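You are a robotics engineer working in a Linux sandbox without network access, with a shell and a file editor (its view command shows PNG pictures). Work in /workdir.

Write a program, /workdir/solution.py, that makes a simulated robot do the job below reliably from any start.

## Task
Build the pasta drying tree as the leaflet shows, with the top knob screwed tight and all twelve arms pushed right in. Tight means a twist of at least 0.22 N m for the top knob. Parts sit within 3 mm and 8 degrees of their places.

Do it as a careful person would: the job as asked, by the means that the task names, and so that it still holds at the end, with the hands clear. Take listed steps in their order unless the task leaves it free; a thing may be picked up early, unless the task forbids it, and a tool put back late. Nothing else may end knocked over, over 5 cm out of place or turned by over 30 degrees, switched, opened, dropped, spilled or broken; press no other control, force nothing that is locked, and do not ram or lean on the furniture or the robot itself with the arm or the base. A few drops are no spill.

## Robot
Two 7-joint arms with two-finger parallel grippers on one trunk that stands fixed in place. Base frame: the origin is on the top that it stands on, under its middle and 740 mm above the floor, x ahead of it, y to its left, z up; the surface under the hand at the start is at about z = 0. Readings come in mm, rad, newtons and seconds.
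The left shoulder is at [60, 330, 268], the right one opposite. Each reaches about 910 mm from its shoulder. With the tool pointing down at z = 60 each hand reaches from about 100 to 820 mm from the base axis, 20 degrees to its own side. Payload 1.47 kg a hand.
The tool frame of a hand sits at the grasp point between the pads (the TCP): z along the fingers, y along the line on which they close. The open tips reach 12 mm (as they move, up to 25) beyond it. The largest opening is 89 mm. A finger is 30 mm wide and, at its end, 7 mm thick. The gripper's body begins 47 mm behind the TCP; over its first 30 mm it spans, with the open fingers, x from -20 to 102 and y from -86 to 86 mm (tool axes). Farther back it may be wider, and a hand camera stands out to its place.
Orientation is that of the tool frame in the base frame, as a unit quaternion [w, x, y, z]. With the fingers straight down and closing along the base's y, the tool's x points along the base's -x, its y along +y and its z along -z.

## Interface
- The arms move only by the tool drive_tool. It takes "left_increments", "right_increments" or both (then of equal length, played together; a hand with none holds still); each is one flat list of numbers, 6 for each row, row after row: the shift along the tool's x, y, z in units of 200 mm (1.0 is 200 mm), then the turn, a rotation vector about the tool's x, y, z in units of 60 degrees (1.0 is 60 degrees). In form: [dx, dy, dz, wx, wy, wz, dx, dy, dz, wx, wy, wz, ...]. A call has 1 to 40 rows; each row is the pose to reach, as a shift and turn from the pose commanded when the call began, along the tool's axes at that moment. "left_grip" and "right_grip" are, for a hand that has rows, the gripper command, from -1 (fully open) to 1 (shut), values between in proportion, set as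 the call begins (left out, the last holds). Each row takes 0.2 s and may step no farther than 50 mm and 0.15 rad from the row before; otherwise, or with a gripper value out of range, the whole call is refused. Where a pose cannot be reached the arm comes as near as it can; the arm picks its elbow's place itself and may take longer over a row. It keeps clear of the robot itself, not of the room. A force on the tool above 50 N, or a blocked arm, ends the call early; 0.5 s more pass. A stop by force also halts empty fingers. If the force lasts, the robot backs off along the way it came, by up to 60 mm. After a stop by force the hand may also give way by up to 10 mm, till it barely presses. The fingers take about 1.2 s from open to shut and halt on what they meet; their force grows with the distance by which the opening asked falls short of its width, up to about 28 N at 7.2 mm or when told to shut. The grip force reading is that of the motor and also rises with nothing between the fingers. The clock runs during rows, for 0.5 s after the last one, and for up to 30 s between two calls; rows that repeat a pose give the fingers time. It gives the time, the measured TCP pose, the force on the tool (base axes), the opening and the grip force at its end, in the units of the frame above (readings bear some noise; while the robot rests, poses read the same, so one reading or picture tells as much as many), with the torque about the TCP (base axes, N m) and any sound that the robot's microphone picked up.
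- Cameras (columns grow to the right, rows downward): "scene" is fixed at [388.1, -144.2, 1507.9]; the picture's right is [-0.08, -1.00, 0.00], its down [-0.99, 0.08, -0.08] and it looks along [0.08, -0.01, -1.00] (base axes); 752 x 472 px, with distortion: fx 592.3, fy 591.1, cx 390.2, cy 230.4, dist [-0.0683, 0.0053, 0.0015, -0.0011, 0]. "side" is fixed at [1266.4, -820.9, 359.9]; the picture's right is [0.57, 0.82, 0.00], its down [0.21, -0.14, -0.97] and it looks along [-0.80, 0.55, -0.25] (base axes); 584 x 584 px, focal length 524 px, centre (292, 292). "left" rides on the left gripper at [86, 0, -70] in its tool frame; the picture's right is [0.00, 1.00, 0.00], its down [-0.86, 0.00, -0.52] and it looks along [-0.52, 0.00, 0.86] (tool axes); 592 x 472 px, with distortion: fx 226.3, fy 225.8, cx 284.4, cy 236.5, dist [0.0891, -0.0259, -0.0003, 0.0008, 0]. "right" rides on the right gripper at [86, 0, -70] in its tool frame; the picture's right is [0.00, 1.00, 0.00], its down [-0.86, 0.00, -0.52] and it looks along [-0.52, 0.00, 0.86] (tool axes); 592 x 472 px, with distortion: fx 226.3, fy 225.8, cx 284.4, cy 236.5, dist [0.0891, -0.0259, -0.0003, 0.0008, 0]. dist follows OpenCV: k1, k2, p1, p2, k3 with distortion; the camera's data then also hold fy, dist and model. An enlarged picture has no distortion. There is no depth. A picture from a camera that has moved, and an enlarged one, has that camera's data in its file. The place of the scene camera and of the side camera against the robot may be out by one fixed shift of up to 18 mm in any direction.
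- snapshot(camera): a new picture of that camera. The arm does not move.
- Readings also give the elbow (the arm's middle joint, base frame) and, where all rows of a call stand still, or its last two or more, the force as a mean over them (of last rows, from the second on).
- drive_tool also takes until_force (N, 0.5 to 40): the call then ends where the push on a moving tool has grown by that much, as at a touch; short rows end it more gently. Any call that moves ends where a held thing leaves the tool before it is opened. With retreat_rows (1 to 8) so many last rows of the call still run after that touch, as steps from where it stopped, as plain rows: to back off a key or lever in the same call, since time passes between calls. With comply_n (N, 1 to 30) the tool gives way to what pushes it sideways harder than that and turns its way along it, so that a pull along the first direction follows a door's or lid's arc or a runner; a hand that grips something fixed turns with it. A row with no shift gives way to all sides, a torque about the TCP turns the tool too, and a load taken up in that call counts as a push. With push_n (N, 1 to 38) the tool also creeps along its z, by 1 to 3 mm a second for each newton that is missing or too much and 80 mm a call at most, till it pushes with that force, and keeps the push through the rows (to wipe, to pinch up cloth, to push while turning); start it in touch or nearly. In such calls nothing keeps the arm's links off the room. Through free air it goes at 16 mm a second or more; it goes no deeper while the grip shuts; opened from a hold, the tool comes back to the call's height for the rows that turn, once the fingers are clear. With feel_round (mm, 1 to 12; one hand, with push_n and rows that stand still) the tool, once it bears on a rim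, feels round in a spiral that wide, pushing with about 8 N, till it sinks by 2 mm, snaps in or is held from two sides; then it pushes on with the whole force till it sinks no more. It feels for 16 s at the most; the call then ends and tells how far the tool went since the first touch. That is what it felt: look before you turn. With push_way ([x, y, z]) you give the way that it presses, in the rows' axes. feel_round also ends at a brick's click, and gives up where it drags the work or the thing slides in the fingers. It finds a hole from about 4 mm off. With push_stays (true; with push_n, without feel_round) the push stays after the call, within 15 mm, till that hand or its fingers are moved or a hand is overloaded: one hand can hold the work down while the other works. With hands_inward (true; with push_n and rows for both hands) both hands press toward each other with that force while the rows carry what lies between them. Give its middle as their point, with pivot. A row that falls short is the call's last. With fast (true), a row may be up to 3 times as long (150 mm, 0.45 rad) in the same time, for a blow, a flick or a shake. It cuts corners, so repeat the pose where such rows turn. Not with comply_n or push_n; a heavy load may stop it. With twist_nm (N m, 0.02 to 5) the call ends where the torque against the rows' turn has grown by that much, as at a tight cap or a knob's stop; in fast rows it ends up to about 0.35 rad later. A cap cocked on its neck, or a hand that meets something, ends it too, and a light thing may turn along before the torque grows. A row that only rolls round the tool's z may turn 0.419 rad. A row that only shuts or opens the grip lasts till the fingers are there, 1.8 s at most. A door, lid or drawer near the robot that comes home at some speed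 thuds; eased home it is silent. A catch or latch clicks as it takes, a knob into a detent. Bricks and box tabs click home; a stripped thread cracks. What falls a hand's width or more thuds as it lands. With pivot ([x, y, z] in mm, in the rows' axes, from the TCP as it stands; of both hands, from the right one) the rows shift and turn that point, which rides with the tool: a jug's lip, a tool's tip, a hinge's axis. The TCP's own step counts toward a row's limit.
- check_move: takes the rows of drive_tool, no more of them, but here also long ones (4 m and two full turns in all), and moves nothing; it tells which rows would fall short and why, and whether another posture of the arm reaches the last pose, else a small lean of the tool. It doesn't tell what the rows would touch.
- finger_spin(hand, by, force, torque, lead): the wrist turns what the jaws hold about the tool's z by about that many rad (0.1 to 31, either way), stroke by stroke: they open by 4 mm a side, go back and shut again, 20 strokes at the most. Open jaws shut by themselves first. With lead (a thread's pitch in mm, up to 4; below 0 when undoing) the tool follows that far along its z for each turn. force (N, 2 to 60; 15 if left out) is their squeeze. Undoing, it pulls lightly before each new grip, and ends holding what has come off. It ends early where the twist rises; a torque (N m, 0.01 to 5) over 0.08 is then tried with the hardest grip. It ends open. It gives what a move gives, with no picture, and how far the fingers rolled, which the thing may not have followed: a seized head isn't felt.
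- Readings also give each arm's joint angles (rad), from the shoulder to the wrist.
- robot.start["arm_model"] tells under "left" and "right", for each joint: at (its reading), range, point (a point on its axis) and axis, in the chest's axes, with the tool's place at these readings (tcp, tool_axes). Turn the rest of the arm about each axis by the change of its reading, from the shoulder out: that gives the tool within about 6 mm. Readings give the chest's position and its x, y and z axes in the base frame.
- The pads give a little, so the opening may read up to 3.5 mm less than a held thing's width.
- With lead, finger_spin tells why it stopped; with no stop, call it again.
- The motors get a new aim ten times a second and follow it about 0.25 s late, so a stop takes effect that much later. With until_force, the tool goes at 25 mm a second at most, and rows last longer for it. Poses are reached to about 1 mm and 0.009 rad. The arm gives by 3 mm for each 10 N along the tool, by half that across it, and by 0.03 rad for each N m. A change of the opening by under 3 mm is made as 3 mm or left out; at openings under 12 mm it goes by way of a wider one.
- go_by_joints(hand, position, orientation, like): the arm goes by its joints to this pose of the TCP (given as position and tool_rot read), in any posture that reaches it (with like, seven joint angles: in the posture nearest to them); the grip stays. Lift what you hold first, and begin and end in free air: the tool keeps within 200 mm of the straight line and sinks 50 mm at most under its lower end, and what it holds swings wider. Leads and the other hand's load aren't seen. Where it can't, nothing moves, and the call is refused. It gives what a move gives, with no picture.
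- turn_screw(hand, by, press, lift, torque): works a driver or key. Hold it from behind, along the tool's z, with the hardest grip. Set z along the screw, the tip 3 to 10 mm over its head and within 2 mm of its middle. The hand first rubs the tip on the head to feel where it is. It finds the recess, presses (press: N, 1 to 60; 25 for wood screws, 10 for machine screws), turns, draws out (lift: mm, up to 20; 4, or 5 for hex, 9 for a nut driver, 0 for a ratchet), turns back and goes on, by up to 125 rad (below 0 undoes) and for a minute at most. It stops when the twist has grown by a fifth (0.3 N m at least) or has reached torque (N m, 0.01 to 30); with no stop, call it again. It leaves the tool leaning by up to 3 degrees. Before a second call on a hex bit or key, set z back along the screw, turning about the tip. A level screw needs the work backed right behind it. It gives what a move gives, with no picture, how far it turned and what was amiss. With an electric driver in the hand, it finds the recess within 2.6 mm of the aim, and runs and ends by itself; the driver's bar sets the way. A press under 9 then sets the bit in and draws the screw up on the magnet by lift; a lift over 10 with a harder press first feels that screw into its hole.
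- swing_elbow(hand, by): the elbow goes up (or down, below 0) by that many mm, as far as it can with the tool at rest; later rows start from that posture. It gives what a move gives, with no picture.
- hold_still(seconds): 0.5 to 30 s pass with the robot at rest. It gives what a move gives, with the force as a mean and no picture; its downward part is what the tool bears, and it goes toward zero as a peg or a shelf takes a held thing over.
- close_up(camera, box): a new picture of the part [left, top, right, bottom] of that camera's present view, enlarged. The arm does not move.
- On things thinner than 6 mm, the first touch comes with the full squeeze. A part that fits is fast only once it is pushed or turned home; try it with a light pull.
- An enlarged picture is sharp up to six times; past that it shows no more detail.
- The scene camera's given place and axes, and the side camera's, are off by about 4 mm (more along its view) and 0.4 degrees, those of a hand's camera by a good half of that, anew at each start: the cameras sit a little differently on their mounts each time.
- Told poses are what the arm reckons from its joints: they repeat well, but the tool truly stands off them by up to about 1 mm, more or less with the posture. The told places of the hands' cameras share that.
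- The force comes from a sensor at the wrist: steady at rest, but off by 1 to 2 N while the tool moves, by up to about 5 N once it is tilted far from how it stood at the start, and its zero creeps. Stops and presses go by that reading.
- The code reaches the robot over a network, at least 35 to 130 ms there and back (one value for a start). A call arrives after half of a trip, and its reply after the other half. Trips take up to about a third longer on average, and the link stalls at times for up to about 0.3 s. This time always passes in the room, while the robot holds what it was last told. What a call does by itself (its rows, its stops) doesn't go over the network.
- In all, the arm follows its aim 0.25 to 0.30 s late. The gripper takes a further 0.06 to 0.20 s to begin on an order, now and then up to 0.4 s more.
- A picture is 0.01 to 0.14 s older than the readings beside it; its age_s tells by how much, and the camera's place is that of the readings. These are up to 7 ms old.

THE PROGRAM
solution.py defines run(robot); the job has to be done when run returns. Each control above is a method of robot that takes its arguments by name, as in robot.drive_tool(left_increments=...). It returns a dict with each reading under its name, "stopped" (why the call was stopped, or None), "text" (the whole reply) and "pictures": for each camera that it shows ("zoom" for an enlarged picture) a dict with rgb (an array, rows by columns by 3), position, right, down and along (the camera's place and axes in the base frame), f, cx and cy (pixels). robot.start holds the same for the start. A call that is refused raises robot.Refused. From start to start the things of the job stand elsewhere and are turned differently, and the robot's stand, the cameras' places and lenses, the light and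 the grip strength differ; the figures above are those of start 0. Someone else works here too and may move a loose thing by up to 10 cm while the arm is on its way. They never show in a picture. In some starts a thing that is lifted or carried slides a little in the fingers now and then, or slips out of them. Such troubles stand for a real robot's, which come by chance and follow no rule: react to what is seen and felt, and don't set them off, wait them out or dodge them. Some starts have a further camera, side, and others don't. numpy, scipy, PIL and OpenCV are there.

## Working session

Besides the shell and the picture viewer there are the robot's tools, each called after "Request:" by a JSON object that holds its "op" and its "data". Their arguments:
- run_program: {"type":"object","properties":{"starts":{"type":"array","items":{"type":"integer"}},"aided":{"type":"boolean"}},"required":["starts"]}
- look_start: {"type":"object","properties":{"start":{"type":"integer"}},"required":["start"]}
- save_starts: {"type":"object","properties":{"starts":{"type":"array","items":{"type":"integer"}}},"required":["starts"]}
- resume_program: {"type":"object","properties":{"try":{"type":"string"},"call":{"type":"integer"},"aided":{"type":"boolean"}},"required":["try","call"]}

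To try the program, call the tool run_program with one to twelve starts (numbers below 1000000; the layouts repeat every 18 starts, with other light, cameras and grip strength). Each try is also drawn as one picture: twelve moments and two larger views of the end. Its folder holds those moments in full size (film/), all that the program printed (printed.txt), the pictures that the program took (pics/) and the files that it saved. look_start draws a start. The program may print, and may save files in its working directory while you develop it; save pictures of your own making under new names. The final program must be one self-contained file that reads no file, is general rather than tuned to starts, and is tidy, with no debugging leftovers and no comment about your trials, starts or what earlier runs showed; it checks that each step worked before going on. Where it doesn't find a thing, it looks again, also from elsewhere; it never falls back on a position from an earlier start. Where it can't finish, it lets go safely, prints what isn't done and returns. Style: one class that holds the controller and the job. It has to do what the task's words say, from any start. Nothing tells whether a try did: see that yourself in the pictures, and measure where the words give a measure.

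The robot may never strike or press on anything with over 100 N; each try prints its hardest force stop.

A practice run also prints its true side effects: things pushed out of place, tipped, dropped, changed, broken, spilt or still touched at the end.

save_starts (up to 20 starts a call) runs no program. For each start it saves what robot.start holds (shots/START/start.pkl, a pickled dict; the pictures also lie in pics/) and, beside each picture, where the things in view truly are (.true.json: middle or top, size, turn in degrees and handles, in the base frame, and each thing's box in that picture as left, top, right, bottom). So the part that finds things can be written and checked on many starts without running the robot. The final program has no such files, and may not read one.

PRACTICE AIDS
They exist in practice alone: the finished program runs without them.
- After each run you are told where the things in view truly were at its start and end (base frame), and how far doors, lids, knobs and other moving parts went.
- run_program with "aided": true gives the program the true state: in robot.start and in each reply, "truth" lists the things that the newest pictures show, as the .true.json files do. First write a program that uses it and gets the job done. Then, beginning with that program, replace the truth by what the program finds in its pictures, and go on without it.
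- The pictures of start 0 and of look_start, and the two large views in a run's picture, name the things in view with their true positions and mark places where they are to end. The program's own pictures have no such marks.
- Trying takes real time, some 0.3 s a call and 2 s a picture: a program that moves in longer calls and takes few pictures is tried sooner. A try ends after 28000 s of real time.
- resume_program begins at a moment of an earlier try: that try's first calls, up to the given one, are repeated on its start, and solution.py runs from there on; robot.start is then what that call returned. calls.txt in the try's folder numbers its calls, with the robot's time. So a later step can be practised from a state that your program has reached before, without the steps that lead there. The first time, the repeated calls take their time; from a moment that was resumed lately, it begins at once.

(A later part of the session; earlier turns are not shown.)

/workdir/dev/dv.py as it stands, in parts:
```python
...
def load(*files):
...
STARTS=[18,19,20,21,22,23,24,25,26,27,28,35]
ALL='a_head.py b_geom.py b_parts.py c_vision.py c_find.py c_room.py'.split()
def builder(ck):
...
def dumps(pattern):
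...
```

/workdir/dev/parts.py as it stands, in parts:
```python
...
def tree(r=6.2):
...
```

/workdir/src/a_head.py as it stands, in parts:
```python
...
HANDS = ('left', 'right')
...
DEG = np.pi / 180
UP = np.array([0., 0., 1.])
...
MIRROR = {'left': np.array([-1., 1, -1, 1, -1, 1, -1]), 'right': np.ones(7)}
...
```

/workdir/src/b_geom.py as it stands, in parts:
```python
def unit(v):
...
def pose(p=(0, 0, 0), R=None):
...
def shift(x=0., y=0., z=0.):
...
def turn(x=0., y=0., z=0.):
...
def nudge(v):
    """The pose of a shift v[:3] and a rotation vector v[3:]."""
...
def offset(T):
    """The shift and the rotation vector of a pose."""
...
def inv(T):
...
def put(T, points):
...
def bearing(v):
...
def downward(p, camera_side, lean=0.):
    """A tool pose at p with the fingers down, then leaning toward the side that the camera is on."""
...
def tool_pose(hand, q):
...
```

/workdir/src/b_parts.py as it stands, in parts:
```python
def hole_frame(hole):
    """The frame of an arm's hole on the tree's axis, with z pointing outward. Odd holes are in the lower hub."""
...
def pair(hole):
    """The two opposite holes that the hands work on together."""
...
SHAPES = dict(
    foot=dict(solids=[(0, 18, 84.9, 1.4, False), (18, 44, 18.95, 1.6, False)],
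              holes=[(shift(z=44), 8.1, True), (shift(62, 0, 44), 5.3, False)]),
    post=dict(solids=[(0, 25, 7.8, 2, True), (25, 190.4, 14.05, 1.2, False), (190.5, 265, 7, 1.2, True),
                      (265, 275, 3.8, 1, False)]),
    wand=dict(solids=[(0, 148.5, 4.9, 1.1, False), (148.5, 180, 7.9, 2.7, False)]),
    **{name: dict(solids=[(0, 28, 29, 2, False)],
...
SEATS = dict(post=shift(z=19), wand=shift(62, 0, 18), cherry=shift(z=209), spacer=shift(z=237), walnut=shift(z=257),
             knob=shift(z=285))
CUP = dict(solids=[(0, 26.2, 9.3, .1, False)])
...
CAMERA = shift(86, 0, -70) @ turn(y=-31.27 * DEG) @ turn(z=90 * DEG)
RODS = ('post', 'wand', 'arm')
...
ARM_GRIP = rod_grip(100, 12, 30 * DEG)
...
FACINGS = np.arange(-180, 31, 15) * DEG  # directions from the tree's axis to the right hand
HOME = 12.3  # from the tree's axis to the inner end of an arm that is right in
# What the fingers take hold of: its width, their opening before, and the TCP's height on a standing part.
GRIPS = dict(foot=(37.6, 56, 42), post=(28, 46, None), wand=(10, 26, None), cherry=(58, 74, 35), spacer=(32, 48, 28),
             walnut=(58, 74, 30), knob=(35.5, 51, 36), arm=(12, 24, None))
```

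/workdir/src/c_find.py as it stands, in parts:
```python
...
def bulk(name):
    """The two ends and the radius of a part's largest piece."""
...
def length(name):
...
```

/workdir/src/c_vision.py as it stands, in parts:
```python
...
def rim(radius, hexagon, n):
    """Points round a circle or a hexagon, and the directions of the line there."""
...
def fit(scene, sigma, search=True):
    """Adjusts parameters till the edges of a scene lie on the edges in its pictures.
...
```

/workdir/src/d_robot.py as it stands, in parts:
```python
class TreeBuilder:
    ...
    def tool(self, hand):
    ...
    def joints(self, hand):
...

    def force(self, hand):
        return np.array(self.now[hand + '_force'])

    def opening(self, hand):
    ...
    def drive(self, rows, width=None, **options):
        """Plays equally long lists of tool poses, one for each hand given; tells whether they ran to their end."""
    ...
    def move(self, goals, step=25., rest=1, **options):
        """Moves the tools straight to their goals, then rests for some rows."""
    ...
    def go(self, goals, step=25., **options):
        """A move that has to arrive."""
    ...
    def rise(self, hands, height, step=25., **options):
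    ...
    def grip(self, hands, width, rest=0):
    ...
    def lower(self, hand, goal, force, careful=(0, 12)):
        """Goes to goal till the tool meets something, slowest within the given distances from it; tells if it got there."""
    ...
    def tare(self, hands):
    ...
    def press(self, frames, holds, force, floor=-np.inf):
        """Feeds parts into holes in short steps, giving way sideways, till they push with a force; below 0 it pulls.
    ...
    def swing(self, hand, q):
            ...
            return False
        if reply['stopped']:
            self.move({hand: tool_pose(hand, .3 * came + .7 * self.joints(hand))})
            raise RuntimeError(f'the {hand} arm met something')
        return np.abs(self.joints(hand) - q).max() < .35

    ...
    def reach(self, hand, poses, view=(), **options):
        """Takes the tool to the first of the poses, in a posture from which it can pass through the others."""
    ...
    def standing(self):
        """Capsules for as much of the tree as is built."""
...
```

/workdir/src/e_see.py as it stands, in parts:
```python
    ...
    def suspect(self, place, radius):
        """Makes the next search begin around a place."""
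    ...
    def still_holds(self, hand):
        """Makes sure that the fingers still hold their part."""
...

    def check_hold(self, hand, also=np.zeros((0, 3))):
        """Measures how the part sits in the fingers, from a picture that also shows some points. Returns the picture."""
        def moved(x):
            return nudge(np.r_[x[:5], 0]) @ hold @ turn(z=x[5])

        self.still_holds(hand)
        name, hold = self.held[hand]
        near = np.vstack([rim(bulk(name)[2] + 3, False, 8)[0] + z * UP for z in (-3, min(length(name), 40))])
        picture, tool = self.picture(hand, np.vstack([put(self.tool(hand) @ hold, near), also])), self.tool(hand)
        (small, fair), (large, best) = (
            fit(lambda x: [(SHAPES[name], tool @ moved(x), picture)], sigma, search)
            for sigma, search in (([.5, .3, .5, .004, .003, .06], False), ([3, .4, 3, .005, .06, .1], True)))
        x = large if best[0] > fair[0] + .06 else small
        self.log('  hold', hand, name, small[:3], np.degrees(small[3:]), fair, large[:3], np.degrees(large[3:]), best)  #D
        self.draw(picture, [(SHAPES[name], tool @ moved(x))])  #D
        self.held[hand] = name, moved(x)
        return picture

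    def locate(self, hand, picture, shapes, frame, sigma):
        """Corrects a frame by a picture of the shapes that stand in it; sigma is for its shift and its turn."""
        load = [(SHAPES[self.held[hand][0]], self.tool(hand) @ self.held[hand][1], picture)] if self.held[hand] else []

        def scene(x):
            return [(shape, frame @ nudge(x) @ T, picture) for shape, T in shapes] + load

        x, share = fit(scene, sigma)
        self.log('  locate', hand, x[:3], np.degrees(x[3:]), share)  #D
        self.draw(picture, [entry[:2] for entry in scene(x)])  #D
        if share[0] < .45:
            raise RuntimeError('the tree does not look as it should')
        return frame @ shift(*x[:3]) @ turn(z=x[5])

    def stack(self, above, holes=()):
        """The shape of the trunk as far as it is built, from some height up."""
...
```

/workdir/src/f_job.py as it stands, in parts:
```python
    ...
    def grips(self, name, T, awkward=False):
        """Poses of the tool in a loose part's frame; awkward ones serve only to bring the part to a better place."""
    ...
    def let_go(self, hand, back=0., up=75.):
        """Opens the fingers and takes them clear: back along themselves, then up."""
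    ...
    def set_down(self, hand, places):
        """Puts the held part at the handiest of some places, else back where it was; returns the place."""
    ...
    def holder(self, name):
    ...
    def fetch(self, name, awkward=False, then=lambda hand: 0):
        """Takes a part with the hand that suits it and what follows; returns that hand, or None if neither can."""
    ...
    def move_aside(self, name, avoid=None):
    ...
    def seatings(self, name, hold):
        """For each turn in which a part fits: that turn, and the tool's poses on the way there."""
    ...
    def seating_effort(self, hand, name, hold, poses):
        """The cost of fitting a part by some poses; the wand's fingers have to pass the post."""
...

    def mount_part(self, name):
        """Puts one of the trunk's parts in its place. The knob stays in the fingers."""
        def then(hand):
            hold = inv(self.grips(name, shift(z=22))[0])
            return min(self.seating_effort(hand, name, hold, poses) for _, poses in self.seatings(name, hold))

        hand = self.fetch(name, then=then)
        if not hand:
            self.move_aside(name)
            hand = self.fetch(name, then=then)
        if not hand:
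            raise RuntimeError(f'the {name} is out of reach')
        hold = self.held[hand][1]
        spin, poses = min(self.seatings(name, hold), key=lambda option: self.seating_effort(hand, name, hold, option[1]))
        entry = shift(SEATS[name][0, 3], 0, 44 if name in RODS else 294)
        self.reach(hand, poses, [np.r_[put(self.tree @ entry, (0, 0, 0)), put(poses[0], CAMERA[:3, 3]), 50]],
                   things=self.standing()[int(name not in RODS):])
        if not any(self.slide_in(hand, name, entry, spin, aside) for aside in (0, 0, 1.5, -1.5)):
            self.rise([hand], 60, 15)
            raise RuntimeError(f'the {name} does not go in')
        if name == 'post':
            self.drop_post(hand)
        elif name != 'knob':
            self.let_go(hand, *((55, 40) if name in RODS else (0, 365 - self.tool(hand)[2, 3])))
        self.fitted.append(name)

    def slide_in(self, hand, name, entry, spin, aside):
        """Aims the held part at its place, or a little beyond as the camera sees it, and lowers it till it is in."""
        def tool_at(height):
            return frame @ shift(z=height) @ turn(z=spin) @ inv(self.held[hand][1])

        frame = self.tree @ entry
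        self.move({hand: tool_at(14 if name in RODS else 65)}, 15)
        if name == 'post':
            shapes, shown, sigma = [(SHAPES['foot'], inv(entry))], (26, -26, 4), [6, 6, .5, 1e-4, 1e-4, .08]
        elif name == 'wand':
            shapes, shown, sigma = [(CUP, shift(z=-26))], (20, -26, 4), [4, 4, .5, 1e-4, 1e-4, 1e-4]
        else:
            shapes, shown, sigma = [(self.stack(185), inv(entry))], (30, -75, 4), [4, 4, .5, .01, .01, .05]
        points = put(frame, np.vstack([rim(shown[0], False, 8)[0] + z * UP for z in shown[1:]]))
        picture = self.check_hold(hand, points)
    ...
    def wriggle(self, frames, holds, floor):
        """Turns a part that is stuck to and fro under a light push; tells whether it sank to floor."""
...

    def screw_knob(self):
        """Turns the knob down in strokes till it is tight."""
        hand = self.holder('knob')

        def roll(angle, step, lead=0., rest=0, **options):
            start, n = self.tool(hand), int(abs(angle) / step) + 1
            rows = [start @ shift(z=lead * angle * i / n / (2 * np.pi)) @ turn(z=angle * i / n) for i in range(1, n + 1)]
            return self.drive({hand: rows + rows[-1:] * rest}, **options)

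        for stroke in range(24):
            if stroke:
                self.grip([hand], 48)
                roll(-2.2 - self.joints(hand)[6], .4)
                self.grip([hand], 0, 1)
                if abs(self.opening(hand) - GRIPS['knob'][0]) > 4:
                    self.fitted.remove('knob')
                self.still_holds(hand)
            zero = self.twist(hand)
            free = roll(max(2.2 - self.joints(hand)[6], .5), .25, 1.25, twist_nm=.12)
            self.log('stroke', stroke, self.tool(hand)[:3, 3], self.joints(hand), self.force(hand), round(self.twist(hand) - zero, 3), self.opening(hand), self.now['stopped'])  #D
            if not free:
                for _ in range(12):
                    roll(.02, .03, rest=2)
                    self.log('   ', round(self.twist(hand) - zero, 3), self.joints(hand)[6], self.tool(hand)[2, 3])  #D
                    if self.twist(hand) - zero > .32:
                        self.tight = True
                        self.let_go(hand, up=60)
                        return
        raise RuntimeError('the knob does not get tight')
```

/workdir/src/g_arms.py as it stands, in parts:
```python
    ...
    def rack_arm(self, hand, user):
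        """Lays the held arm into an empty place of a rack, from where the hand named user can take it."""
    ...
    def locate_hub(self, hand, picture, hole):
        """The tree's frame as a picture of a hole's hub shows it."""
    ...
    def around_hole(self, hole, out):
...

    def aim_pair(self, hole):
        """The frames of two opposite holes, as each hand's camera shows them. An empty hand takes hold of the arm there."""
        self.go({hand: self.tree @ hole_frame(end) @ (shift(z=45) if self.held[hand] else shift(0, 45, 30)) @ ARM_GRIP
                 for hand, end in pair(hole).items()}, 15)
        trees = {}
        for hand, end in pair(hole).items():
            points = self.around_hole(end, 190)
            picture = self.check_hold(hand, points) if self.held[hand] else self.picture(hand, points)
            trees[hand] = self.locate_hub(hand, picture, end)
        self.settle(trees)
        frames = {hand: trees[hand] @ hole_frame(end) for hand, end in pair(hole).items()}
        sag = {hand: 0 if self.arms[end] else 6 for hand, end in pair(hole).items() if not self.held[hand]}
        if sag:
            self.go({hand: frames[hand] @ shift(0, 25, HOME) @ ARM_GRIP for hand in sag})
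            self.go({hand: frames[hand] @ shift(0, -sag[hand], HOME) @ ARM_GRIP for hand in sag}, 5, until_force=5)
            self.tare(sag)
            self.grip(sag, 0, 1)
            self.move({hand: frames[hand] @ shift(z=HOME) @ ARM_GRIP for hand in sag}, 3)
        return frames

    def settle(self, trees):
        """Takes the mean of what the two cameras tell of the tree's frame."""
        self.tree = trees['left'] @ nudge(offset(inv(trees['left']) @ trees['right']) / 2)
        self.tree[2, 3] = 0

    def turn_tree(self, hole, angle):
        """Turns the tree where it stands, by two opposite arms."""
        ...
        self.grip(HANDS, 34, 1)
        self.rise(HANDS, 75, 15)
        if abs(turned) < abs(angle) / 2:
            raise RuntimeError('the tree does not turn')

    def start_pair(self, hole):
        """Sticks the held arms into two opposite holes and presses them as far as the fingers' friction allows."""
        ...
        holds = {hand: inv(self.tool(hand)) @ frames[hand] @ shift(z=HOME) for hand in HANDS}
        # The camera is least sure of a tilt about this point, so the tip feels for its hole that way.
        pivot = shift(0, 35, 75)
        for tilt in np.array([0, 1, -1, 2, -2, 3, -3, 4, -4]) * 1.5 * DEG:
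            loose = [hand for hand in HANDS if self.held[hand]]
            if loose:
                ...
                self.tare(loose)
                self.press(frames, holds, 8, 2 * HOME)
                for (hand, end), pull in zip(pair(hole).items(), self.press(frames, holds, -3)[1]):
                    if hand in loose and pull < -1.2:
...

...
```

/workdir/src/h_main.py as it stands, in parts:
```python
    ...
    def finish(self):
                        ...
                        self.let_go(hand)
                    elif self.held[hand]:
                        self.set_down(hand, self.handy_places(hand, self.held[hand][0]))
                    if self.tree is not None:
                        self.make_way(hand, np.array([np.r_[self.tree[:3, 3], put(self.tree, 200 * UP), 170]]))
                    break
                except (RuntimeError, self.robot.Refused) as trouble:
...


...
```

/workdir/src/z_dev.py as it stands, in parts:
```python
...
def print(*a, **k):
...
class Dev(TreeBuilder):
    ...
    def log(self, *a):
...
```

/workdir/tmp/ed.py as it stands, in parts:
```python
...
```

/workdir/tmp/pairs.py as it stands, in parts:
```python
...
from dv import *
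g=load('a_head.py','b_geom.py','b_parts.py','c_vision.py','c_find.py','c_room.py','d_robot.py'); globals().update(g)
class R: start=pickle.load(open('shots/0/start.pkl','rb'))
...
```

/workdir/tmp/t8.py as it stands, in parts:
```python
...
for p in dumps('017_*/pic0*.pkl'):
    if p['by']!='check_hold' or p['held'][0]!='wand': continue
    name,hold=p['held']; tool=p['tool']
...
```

View /workdir/tmp/a.png

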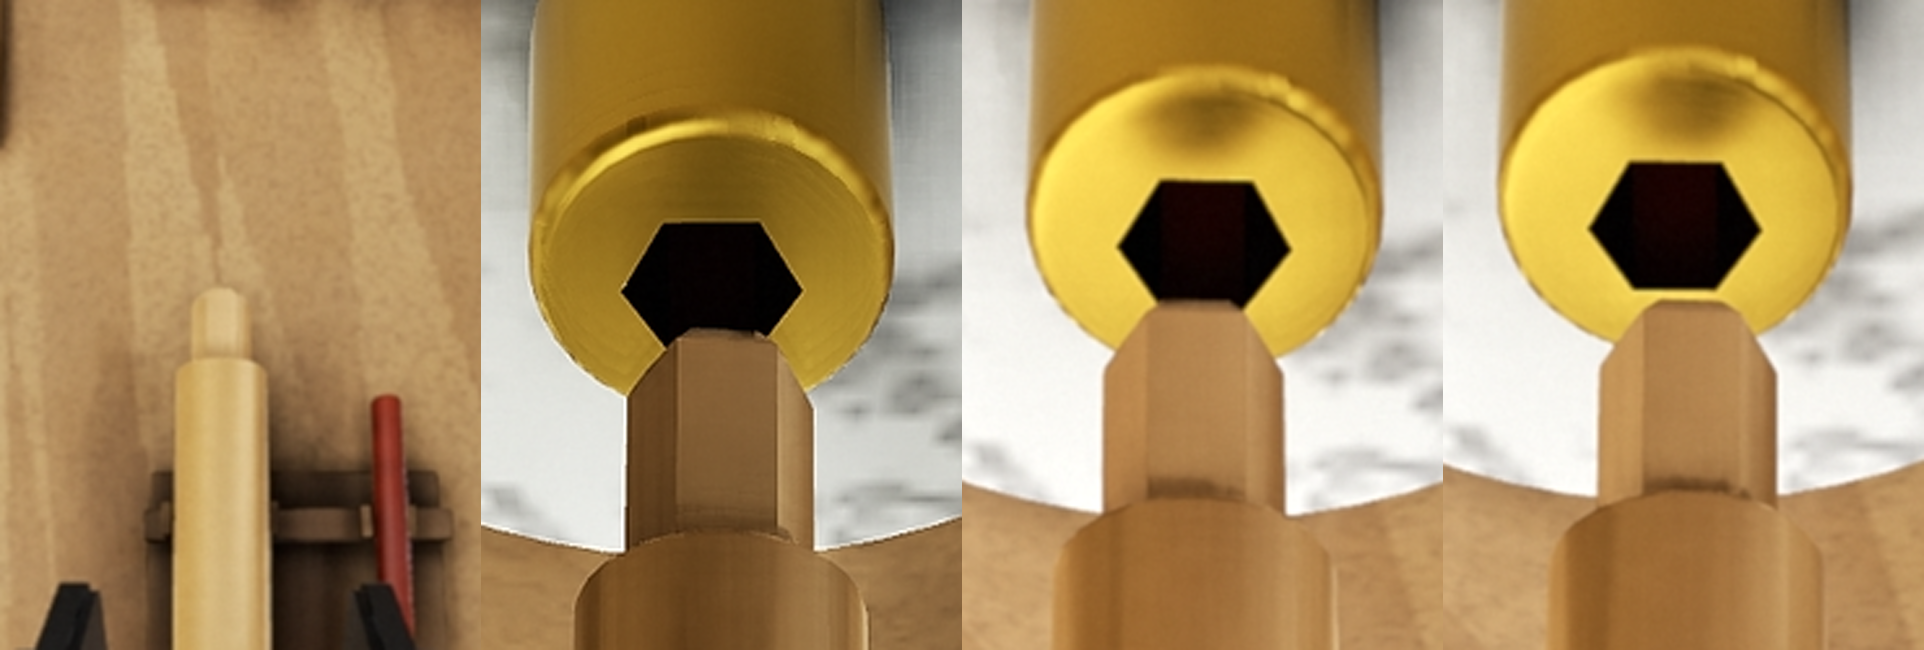

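```bash
cd /workdir; sed -i "s/!='wand': continue/!='wand' or p['file'][23:25] in ('42','37','40'): continue/" tmp/t8.py; python3 tmp/t8.py; grep -E "hold right wand|hold left wand|seat wand|take .* wand|measure wand" runs/017_start44/log.txt | head -12
```

```text
36 90 [0.47 0.33 0.19] [0.88 0.2 ]  cuperr [-0.57 -0.56] miderr [-0.19  0.15 22.06] tilt 178 z [43.0, 224.0] tip z 66.1
39 62 [-0.17 -0.44  0.38] [0.98 0.98]  cuperr [-0.53  0.27] miderr [-0.52  0.61  0.89] tilt 0 z [57.0, 238.0] tip z 57.9
43 81 [1.65 0.94 0.57] [0.98 0.92]  cuperr [ 0.76 -1.34] miderr [-0.48  0.44  0.11] tilt 0 z [58.0, 238.0] tip z 58.1
44 91 [1.35 0.56 0.33] [0.95 0.98]  cuperr [-0.07 -1.28] miderr [-0.03  0.49  0.19] tilt 0 z [58.0, 238.0] tip z 58.2
44 103 [1.16 0.59 0.29] [0.98 1.  ]  cuperr [-0.04 -1.09] miderr [-0.77  1.62 -2.48] tilt 1 z [60.0, 240.0] tip z 57.5
44 115 [1.32 0.67 0.38] [0.97 0.98]  cuperr [ 0.04 -1.26] miderr [-0.99  1.48 -2.01] tilt 1 z [60.0, 240.0] tip z 58.0
44 127 [1.39 0.62 0.29] [0.98 1.  ]  cuperr [-0.02 -1.33] miderr [-0.45  1.76 -2.6 ] tilt 2 z [60.0, 240.0] tip z 57.4
44 141 [1.56 0.2  0.28] [1.   0.94]  cuperr [-0.44 -1.47] miderr [ 0.35  1.51 -2.76] tilt 2 z [61.0, 241.0] tip z 58.2
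44 164 [1.09 0.58 0.4 ] [1.   0.54]  cuperr [-0.04 -1.03] miderr [ 0.6   3.74 -5.98] tilt 3 z [65.0, 245.0] tip z 59.0
44 186 [1.6  0.52 0.36] [1.  0.9]  cuperr [-0.13 -1.54] miderr [ 0.88  3.6  -7.83] tilt 5 z [66.0, 246.0] tip z 58.2
44 207 [1.02 0.49 0.33] [1. 1.]  cuperr [-0.13 -0.95] miderr [ 0.26  3.74 -7.66] tilt 5 z [66.0, 247.0] tip z 58.3
46 123 [0.88 1.77 0.18] [1. 1.]  cuperr [ 0.32 -1.29] miderr [-0.25 -0.2  -0.69] tilt 0 z [59.0, 239.0] tip z 58.3
81 111 measure wand [ 560.52 -169.98   20.5 ] [132.94   0.  ] [0.96, 0.82] (0.96, 19.9, 0.3) True
84 117 take right wand [-0.12 -0.93  0.16] 10.1
91 126   hold right wand [-0.03 -0.03  0.09] [ 0.01 -0.02  0.  ] [0.88] [1.21 0.02 2.3 ] [ 0.02 -1.43  0.  ] [0.98]
95 131 seat wand -1.96 24.04 [0.  0.2 1. ]
103 139   hold right wand [-0.03  0.01  0.06] [-0.01 -0.01  0.  ] [0.96] [0.85 0.05 0.94] [ 0.01 -0.88  0.  ] [1.]
107 144 seat wand -2.04 23.96 [-0.4  0.4  1. ]
115 151   hold right wand [0.03 0.04 0.06] [-0.03 -0.    0.  ] [1.] [0.78 0.05 0.63] [-0.03 -0.72  0.  ] [1.]
119 156 seat wand -2.44 23.56 [-0.2  0.5  0.9]
127 163   hold right wand [ 0.01 -0.03  0.06] [ 0.01 -0.01  0.  ] [1.] [ 0.76 -0.01  0.65] [ 0.03 -0.73  0.  ] [0.98]
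131 168 seat wand -2.46 23.54 [-0.4  0.5  1. ]
141 179   hold right wand [ 0.01 -0.06  0.01] [ 0.13 -0.    0.  ] [0.76] [ 1.81 -0.01  3.53] [-0.01 -1.97  0.  ] [0.98]
145 184 seat wand -5.44 20.56 [-0.6  0.5  0.5]
```

View /workdir/tmp/a.png

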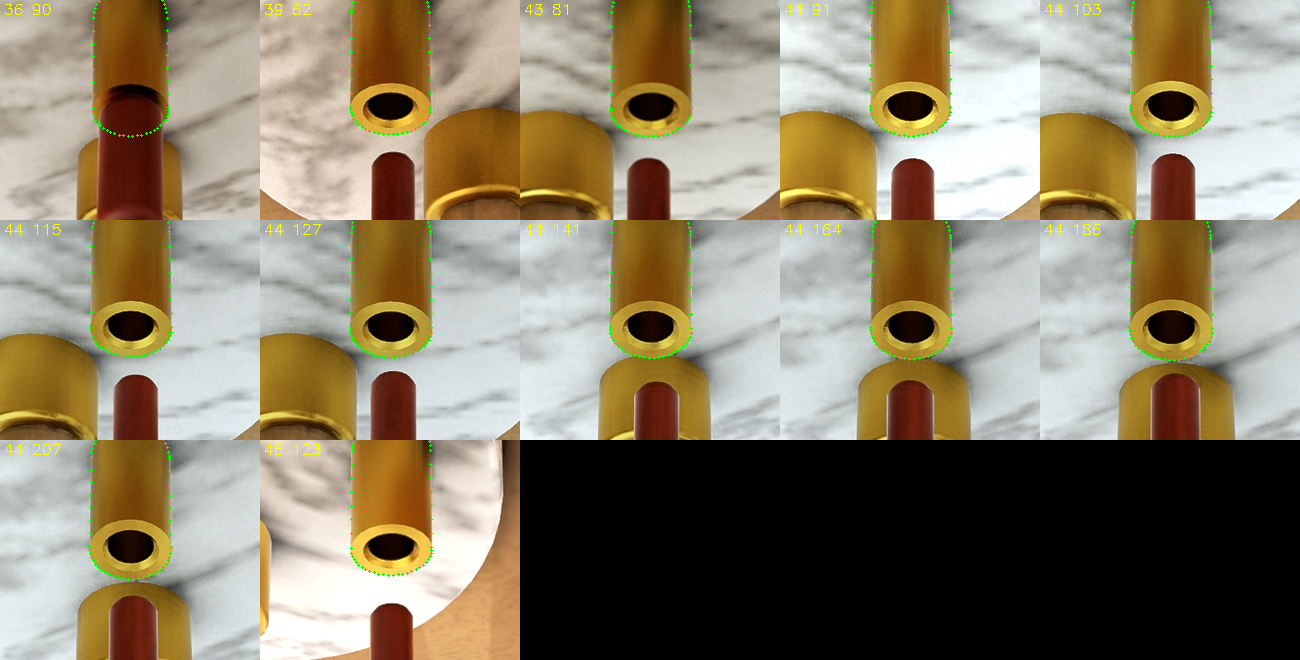

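```bash
cd /workdir; cat > tmp/t9.py <<'E'
import sys; sys.path.insert(0,'/workdir/dev')
from dv import *
from types import SimpleNamespace as NS
G=NS(**load(*ALL))
for name,radii in (('wand',(4.9,4.8,4.7)),('arm',(6,5.9,5.8))):
  seen=set()
  for p in dumps('0[12]*/pic0*.pkl'):
    if p['by']!='check_hold' or p['held'][0]!=name or (name=='wand' and p['file'][23:25] in ('36','42')): continue
    key=(p['file'][:28],name,p['hand'],p['held'][1][:3,3].round(0).tobytes() if name=='arm' else 0)
    if key in seen: continue
    seen.add(key); hold=p['held'][1]; tool=p['tool']
    def moved(x): return G.nudge(np.r_[x[:5],0])@hold@G.turn(z=x[5])
    out=[]
    for r in radii:
        S=dict(solids=[(s[0],s[1],r if i==0 else s[2],*s[3:]) for i,s in enumerate(G.SHAPES[name]['solids'])])
        x,sh=G.fit(lambda x:[(S,tool@moved(x),p)],[4,.6,4,.015,.06,.1],True)
        d=(tool@moved(x)-tool@hold)[:3,3]; a=G.unit((tool@hold-p['eye'])[:3,3])
        out.append('%.2f %5.1f %5.1f |'%(sh[0],d@a,np.degrees(x[4])))
    x,sh=G.fit(lambda x:[(G.SHAPES[name],tool@moved(x),p)],[.5,.3,.5,.004,.003,.08],True)
    print(p['file'][14:25],p['n'],name,'%.2f'%sh[0],*out)
E
python3 tmp/t9.py
```

```text
017_start37 147 wand 0.98 0.98   2.2  -1.2 | 1.00   0.2  -0.6 | 1.00  -1.9  -0.0 |
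017_start39 62 wand 1.00 1.00   1.8  -1.1 | 1.00  -0.7  -0.4 | 1.00  -3.4   0.2 |
017_start40 151 wand 1.00 1.00   1.2  -0.9 | 1.00  -1.4  -0.4 | 1.00  -3.6   0.3 |
017_start43 81 wand 1.00 1.00   2.0  -1.0 | 1.00  -0.7  -0.4 | 1.00  -3.2   0.2 |
017_start44 91 wand 1.00 0.98   2.0  -0.9 | 1.00   0.2  -0.4 | 1.00  -1.9   0.2 |
017_start46 123 wand 1.00 1.00   2.8  -1.3 | 1.00   0.2  -0.7 | 1.00  -2.3  -0.1 |
021_start40 385 arm 0.71 0.63  -4.5   2.1 | 0.64  -4.7   2.1 | 0.68  -4.6   2.2 |
021_start40 386 arm 0.74 0.68   0.8   1.2 | 0.68  -0.9   1.4 | 0.69  -2.6   1.7 |
021_start40 451 arm 0.82 0.85   1.5  -0.7 | 0.88  -0.4  -0.3 | 0.88  -2.2   0.1 |
022_start40 377 arm 0.83 0.66  -2.5   3.3 | 0.68  -4.2   3.3 | 0.68  -5.8   3.7 |
022_start40 378 arm 0.74 0.62  -0.7   1.8 | 0.65  -2.2   2.1 | 0.64  -3.4   2.3 |
023_start40 376 arm 0.81 0.73  -3.3   1.9 | 0.73  -4.2   2.3 | 0.73  -5.1   2.7 |
023_start40 377 arm 0.81 0.86   1.5  -0.3 | 0.71  -6.0   2.2 | 0.75  -3.1   1.1 |
024_start40 377 arm 0.79 0.60  -3.4   2.2 | 0.68  -5.7   1.9 | 0.62  -5.3   3.1 |
024_start40 378 arm 0.49 0.60  -5.4   2.8 | 0.60  -5.1   2.5 | 0.68  -3.1   1.4 |
024_start40 550 arm 0.50 0.62  -1.9   0.0 | 0.59  -1.9  -0.1 | 0.59  -0.8  -0.8 |
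024_start40 822 arm 0.57 0.65   0.2  -0.3 | 0.60  -0.1  -0.3 | 0.58  -0.1  -0.5 |
```

```bash
cd /workdir; cat > tmp/e1.py <<'E'
import sys; sys.path.insert(0,'/workdir/tmp')
from ed import *
sub('b_parts.py',"(0, 148.5, 4.9, 1.1, False)","(0, 148.5, 4.8, 1.1, False)")
method('e_see.py','check_hold','''
    def check_hold(self, hand, also=np.zeros((0, 3))):
        """Measures how the part sits in the fingers, from a picture that also shows some points. Returns the picture."""
        def fitted(sigma, search=True, start=0):
            def moved(x):
                return nudge(np.r_[(start + x)[:5], 0]) @ hold @ turn(z=x[5])

            x, share = fit(lambda x: [(SHAPES[name], tool @ moved(x), picture)], sigma, search)
            return share[0] - .06 * np.any(start), moved(x)

        self.still_holds(hand)
        name, hold = self.held[hand]
        near = np.vstack([rim(bulk(name)[2] + 3, False, 8)[0] + z * UP for z in (-3, min(length(name), 40))])
        picture, tool = self.picture(hand, np.vstack([put(self.tool(hand) @ hold, near), also])), self.tool(hand)
        firm, wide = fitted([.5, .3, .5, .004, .003, .08]), np.array([4, .6, 4, .015, .06, .1])
        fits = [fitted(wide, False), fitted(wide)]
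        while len(fits) < 8 and max(share for share, _ in fits + [firm]) < .8:
            fits.append(fitted(wide, start=self.random.normal(0, 1.8 * wide)))
        slid = max(fits, key=lambda f: f[0])
        # A rod's distance from the camera shows only faintly, so it takes clear signs that it has slid.
        needed = .15 if name in RODS and np.linalg.norm((slid[1] - firm[1])[:3, 3]) < 3 else .04 if name in RODS else -.03
        self.held[hand] = name, (slid if slid[0] > firm[0] + needed else firm)[1]
        self.log('  hold', hand, name, firm[0], slid[0], offset(slid[1] @ inv(hold)) * np.repeat([1, 57.3], 3), 'tip', (slid[1] - hold)[:3, 3], 'SLID' * bool(slid[0] > firm[0] + needed))  #D
        self.draw(picture, [(SHAPES[name], tool @ self.held[hand][1])])  #D
        return picture
''')
sub('e_see.py',"""        x, share = fit(scene, sigma)
""","""        x, share = fit(scene, sigma)
        if share[0] < .6:
            x, share = max((x, share), fit(scene, np.multiply(sigma, [3, 3, 1, 1, 1, 2])), key=lambda f: f[1][0])
""")
sub('d_robot.py',"""        if reply['stopped']:
            self.move({hand: tool_pose(hand, .3 * came + .7 * self.joints(hand))})
""","""        if self.held[hand]:
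            self.still_holds(hand)
        if reply['stopped']:
            self.move({hand: tool_pose(hand, .3 * came + .7 * self.joints(hand))})
""")
method('f_job.py','mount_part','''
    def mount_part(self, name):
        """Puts one of the trunk's parts in its place. The knob stays in the fingers."""
        def then(hand):
            hold = inv(self.grips(name, shift(z=22))[0])
            return min(self.seating_effort(hand, name, hold, poses) for _, poses in self.seatings(name, hold))

        hand = self.fetch(name, then=then)
        if not hand:
            self.move_aside(name)
            hand = self.fetch(name, then=then)
        if not hand:
            raise RuntimeError(f'the {name} is out of reach')
        hold = self.held[hand][1]
        spin, poses = min(self.seatings(name, hold), key=lambda option: self.seating_effort(hand, name, hold, option[1]))
        entry = shift(SEATS[name][0, 3], 0, 44 if name in RODS else 294)
        self.reach(hand, poses, [np.r_[put(self.tree @ entry, (0, 0, 0)), put(poses[0], CAMERA[:3, 3]), 50]],
                   things=self.standing()[int(name not in RODS):])
        aim, beyond = self.aim_part(hand, entry, spin)
        if not any(self.slide_in(hand, shift(*aside * beyond) @ aim) for aside in (0, 2.3, -2.3, 4.6, -4.6)):
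            self.rise([hand], 60, 15)
            if self.setbacks % 2:
                self.set_down(hand, [])
            raise RuntimeError(f'the {name} does not go in')
        if name in RODS:
            self.drop_rod(hand)
        elif name != 'knob':
            self.let_go(hand, up=365 - self.tool(hand)[2, 3])
        self.fitted.append(name)

    def aim_part(self, hand, entry, spin):
        """Holds a part over its place. Returns its pose as it enters, and the way in which the camera is least sure."""
        name, hold = self.held[hand]
        frame = self.tree @ entry
        self.go({hand: frame @ shift(z=14 if name in RODS else 65) @ turn(z=spin) @ inv(hold)}, 15)
        if name == 'post':
            shapes, shown, sigma = [(SHAPES['foot'], inv(entry))], (26, -26, 4), [6, 6, .5, 1e-4, 1e-4, .08]
        elif name == 'wand':
            shapes, shown, sigma = [(CUP, shift(z=-26))], (20, -26, 4), [4, 4, .5, 1e-4, 1e-4, 1e-4]
        else:
            shapes, shown, sigma = [(self.stack(185), inv(entry))], (30, -75, 4), [4, 4, .5, .01, .01, .05]
        picture = self.check_hold(hand, put(frame, np.vstack([rim(shown[0], False, 8)[0] + z * UP for z in shown[1:]])))
        frame = self.locate(hand, picture, shapes, frame, sigma)
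        if name != 'wand':
            self.tree = frame @ inv(entry)
            self.tree[2, 3] = 0
        return frame @ turn(z=spin), unit((frame - picture['eye'])[:3, 3] * (1, 1, 0))
''')
method('f_job.py','slide_in','''
    def slide_in(self, hand, frame):
        """Lowers the held part from the pose at which it enters; tells whether it went in. If not, it is lifted again."""
        name, hold = self.held[hand]
        self.move({hand: frame @ shift(z=10) @ inv(hold)}, 15, 0)
        self.move({hand: frame @ shift(z=4) @ inv(hold)}, 4)
        self.tare([hand])
        seat = SEATS[name][2, 3] - (44 if name in RODS else 294) + {'cherry': 6, 'knob': 7.5}.get(name, 0)
        frames, holds = {hand: frame}, {hand: hold}
        for _ in range(4):
            careful = (0, 100) if name in RODS + ('knob',) else (-seat - 16, 100)
            self.lower(hand, frames[hand] @ shift(z=seat - 2 * (name != 'cherry')) @ inv(hold), 5, careful)
            self.still_holds(hand)
            height = (inv(frame) @ self.tool(hand) @ hold)[2, 3]
            self.log('seat', name, height, height - seat, self.force(hand))  #D
            if name == 'knob':
                return self.start_thread(hand)
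            if height < (-7 if name == 'post' else seat + 2.5):
                return True
            if not self.wriggle(frames, holds, height - 2.5):
                break
        self.rise([hand], 6 - self.press(frames, holds, 0)[0][0], 5)
        return False
''')
method('f_job.py','drop_post','''
    def drop_rod(self, hand):
        """Lets the post or the wand, which a firm grip may jam, slide home by its weight, and makes sure that it did."""
        name, gripping = self.held[hand][0], self.tool(hand)
        seat = self.tree @ SEATS[name]
        self.grip([hand], GRIPS[name][0] + 6, 2)
        self.let_go(hand, 55, 40)
        picture = self.picture(hand, put(seat, [(x, y, z) for x in (-20, 20) for y in (-20, 20) for z in (15, .9 * length(name))]))
        x, share = fit(lambda x: [(SHAPES[name], seat @ nudge(x), picture)], [2, 2, 8, .02, .02, .05])
        self.log('stands', name, x[:3], np.degrees(x[3:]), share)  #D
        self.draw(picture, [(SHAPES[name], seat @ nudge(x))])  #D
        if share[0] < .4:
            self.suspect(self.tree[:3, 3], 250)
            raise RuntimeError(f'the {name} does not stand')
        if name == 'post' and x[2] > 4:
            self.move({hand: gripping @ shift(z=-40)})
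            self.move({hand: gripping}, 10)
            self.grip([hand], 0, 1)
            self.held[hand] = name, inv(self.tool(hand)) @ seat @ nudge(x)
            self.rise([hand], 60, 8)
            raise RuntimeError('the post is stuck')
''')
method('f_job.py','twist','''
    def screw(self, hand, angle, lead=0., rest=0, **options):
        """Turns the tool clockwise about the tree's axis and lowers it along a thread; tells whether it got there."""
        angles = np.linspace(0, -angle, int(abs(angle) / .14) + 2)[1:]
        rows = [self.tree @ shift(z=lead * a / (2 * np.pi)) @ turn(z=a) @ inv(self.tree) @ self.tool(hand) for a in angles]
        return self.drive({hand: rows + rows[-1:] * rest}, **options)

    def bear_down(self, hand, force):
        """Pushes what the hand holds straight down with a force."""
        self.press({hand: shift(*self.tool(hand)[:3, 3])}, {hand: pose(R=self.tool(hand)[:3, :3].T)}, force)

    def start_thread(self, hand):
        """Turns the knob back and then on, and tells by a light pull whether its thread has caught."""
        self.bear_down(hand, 3)
        self.screw(hand, -2.4 - self.joints(hand)[6])
        self.bear_down(hand, 4)
        self.screw(hand, 2.4 - self.joints(hand)[6], PITCH, twist_nm=.15)
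        self.bear_down(hand, 0)
        self.move({hand: shift(z=3) @ self.tool(hand)}, 3, 3)
        caught = (self.force(hand) - self.zero[hand])[2] < -.9
        self.log('thread', self.force(hand) - self.zero[hand], self.tool(hand)[:3, 3], self.joints(hand))  #D
        self.rise([hand], -3 if caught else 6, 3)
        return caught
''')
method('f_job.py','screw_knob','''
    def screw_knob(self):
        """Turns the knob down in strokes till it is tight. Bearing down on it keeps the foot from turning along."""
        def twist():
            return self.now[hand + '_torque'][2] - free

        hand = self.holder('knob')
        if not hand:
            self.fitted.remove('knob')
            raise RuntimeError('the knob is gone')
        for _ in range(20):
            self.grip([hand], 48)
            T, back = self.tool(hand), -2.2 - self.joints(hand)[6]
            centred = downward(np.r_[self.tree[:2, 3], T[2, 3]], bearing(T[:3, 0]))
            self.move({hand: centred}, rest=0)
            self.drive({hand: [self.tool(hand) @ turn(z=a) for a in np.linspace(0, back, int(abs(back) / .4) + 2)[1:]]})
            self.tare([hand])
            free = self.now[hand + '_torque'][2]
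            self.grip([hand], 0, 1)
            self.still_holds(hand)
            ran = self.screw(hand, 2.2 - self.joints(hand)[6], PITCH, twist_nm=.12)
            self.log('stroke', self.tool(hand)[:3, 3], self.joints(hand), self.force(hand), round(twist(), 3), self.opening(hand), ran)  #D
            if not ran:
                self.bear_down(hand, 8)
                twists = []
                while len(twists) < 20 and max(twists, default=0) < .3:
                    self.screw(hand, .03, rest=2)
                    twists.append(twist())
                self.log('twists', np.array(twists), self.force(hand), self.tool(hand)[:3, 3])  #D
                if max(twists) > .26:
                    self.tight = True
                    self.let_go(hand, up=60)
                    return
        raise RuntimeError('the knob does not get tight')
''')
sub('b_parts.py',"HOME = 12.3","PITCH = 1.25  # of the knob's thread\nHOME = 12.3")
method('g_arms.py','aim_pair','''
    def aim_pair(self, hole):
        """The frames of two opposite holes, as each hand's camera shows them. An empty hand takes hold of the arm there."""
        def viewpoint(hand, end):
            """A held arm is seen best beside the trunk, on the side away from the wand."""
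            aside = np.copysign(35, -hole_frame(end)[0, 0])
            return self.tree @ hole_frame(end) @ (shift(aside, 20, 62) if self.held[hand] else shift(0, 45, 30)) @ ARM_GRIP

        self.go({hand: viewpoint(hand, end) for hand, end in pair(hole).items()}, 15)
        trees = {}
        for hand, end in pair(hole).items():
            points = self.around_hole(end, 190)
            picture = self.check_hold(hand, points) if self.held[hand] else self.picture(hand, points)
            trees[hand] = self.locate_hub(hand, picture, end)
        self.settle(trees)
        frames = {hand: trees[hand] @ hole_frame(end) for hand, end in pair(hole).items()}
        self.go({hand: frames[hand] @ (shift(z=45) @ inv(self.held[hand][1]) if self.held[hand] else shift(0, 25, HOME) @ ARM_GRIP)
                 for hand in HANDS}, 15)
        sag = {hand: 0 if self.arms[end] else 6 for hand, end in pair(hole).items() if not self.held[hand]}
        if sag:
            self.go({hand: frames[hand] @ shift(0, -sag[hand], HOME) @ ARM_GRIP for hand in sag}, 5, until_force=5)
            self.tare(sag)
            self.grip(sag, 0, 1)
            self.move({hand: frames[hand] @ shift(z=HOME) @ ARM_GRIP for hand in sag}, 3)
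        return frames
''')
sub('g_arms.py',"""        # The camera is least sure of a tilt about this point, so the tip feels for its hole that way.
        pivot = shift(0, 35, 75)
        for tilt in np.array([0, 1, -1, 2, -2, 3, -3, 4, -4]) * 1.5 * DEG:
""","""        # The camera is least sure of a tilt about the grip, so the tip feels for its hole that way.
        pivot = shift(z=100)
        for tilt in np.array([0, 1, -1, 2, -2]) * 2.3 * DEG:
""")
sub('g_arms.py',"""                self.press(frames, holds, 8, 2 * HOME)
""","""                self.press(frames, holds, 8, 2 * HOME + 10 * len(loose) - 8)
""")
sub('g_arms.py',"""            self.rise(HANDS, 75, 15)
            raise RuntimeError('an arm did not go into its hole')
""","""            self.rise(HANDS, 75, 15)
            for hand in loose:
                self.rack_arm(hand, hand)
            raise RuntimeError('an arm did not go into its hole')
""")
E
python3 tmp/e1.py && python3 build.py resume=/workdir/runs/017_start40/ck0343.pkl
```

```text
1935 lines
```

```bash
cd /workdir; cat > tmp/e2.py <<'E'
import sys; sys.path.insert(0,'/workdir/tmp')
from ed import *
s=open('/workdir/src/f_job.py').read().replace("- self.joints(hand)[6]","- self.wrist(hand)"); open('/workdir/src/f_job.py','w').write(s)
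sub('d_robot.py',"""    def force(self, hand):""","""    def wrist(self, hand):
        \"\"\"The last joint's angle about the tool's z.\"\"\"
        return (self.joints(hand) * MIRROR[hand])[6]

    def force(self, hand):""")
sub('e_see.py',"""        if share[0] < .45:
            raise""","""        if share[0] < .45:
            if not self.fitted:
                self.suspect(self.tree[:3, 3], 130)
                self.tree = None
            raise""")
E
python3 tmp/e2.py && python3 build.py resume=/workdir/runs/017_start40/ck0343.pkl
```

```text
1942 lines
```

Request:
{"op": "resume_program", "data": {"try": "017_start40", "call": 343, "aided": true}}

```text
start 40: the program ran to its end; ended at 2014 s after 1137 calls; force stops 0; side effects: none; picture: runs/025_start40/film.png
truly, at the start (base frame, mm): marble foot middle [348.0, -279.0, 22.0], turned 6.0 degrees; beech post middle [437.0, -50.0, 30.0], turned 51.0 degrees; noodle wand middle [417.0, -102.0, 21.0], turned 51.0 degrees; beech spacer middle [211.0, -90.0, 10.0], turned -163.0 degrees; cherry hub middle [500.0, -369.0, 14.0], turned -143.0 degrees; drying arm middle [713.0, -340.0, 22.0], turned 138.0 degrees; drying arm middle [689.0, -367.0, 22.0], turned 138.0 degrees; drying arm middle [665.0, -394.0, 22.0], turned 138.0 degrees; drying arm middle [641.0, -421.0, 22.0], turned 138.0 degrees; drying arm middle [617.0, -448.0, 22.0], turned 138.0 degrees; drying arm middle [593.0, -475.0, 22.0], turned 138.0 degrees; walnut hub middle [610.0, -211.0, 14.0], turned 118.0 degrees; drying arm middle [288.0, 123.0, 22.0], turned 115.0 degrees; drying arm middle [255.0, 108.0, 22.0], turned 115.0 degrees; drying arm middle [221.0, 93.0, 22.0], turned 115.0 degrees; drying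 arm middle [188.0, 78.0, 22.0], turned 115.0 degrees
truly, at the end (base frame, mm): marble foot middle [349.0, -279.0, 22.0], turned 57.0 degrees; beech post middle [349.0, -279.0, 157.0], turned -61.0 degrees; noodle wand middle [404.0, -251.0, 108.0], turned 123.0 degrees; beech spacer middle [348.0, -279.0, 247.0], turned -35.0 degrees; cherry hub middle [349.0, -279.0, 223.0], turned -118.0 degrees; drying arm middle [714.0, -342.0, 22.0], turned 138.0 degrees; drying arm middle [155.0, 61.0, 22.0], turned -66.0 degrees; drying arm middle [222.0, 87.0, 22.0], turned -65.0 degrees; drying arm middle [690.0, -369.0, 22.0], turned 138.0 degrees; drying arm middle [437.0, -274.0, 220.0], turned 4.0 degrees; drying arm middle [397.0, -353.0, 221.0], turned -57.0 degrees; walnut hub middle [349.0, -279.0, 271.0], turned 120.0 degrees; drying arm middle [286.0, 121.0, 22.0], turned 115.0 degrees; drying arm middle [253.0, 106.0, 22.0], turned 115.0 degrees; drying arm middle [260.0, -281.0, 220.0], turned 2.0 degrees; drying arm middle [301.0, -204.0, 222.0], turned -57.0 degrees
Could not push in 10 arms: the arm is not where it was
Could not push in 8 arms: an arm did not go into its hole
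Could not push in 8 arms: an arm did not go into its hole
Could not push in 8 arms: an arm did not go into its hole
Could not push in 8 arms: an arm did not go into its hole
Could not push in 8 arms: an arm did not go into its hole
Could not push in 8 arms: an arm did not go into its hole
Could not push in 8 arms: an arm did not go into its hole
Not done: push in 8 arms
```

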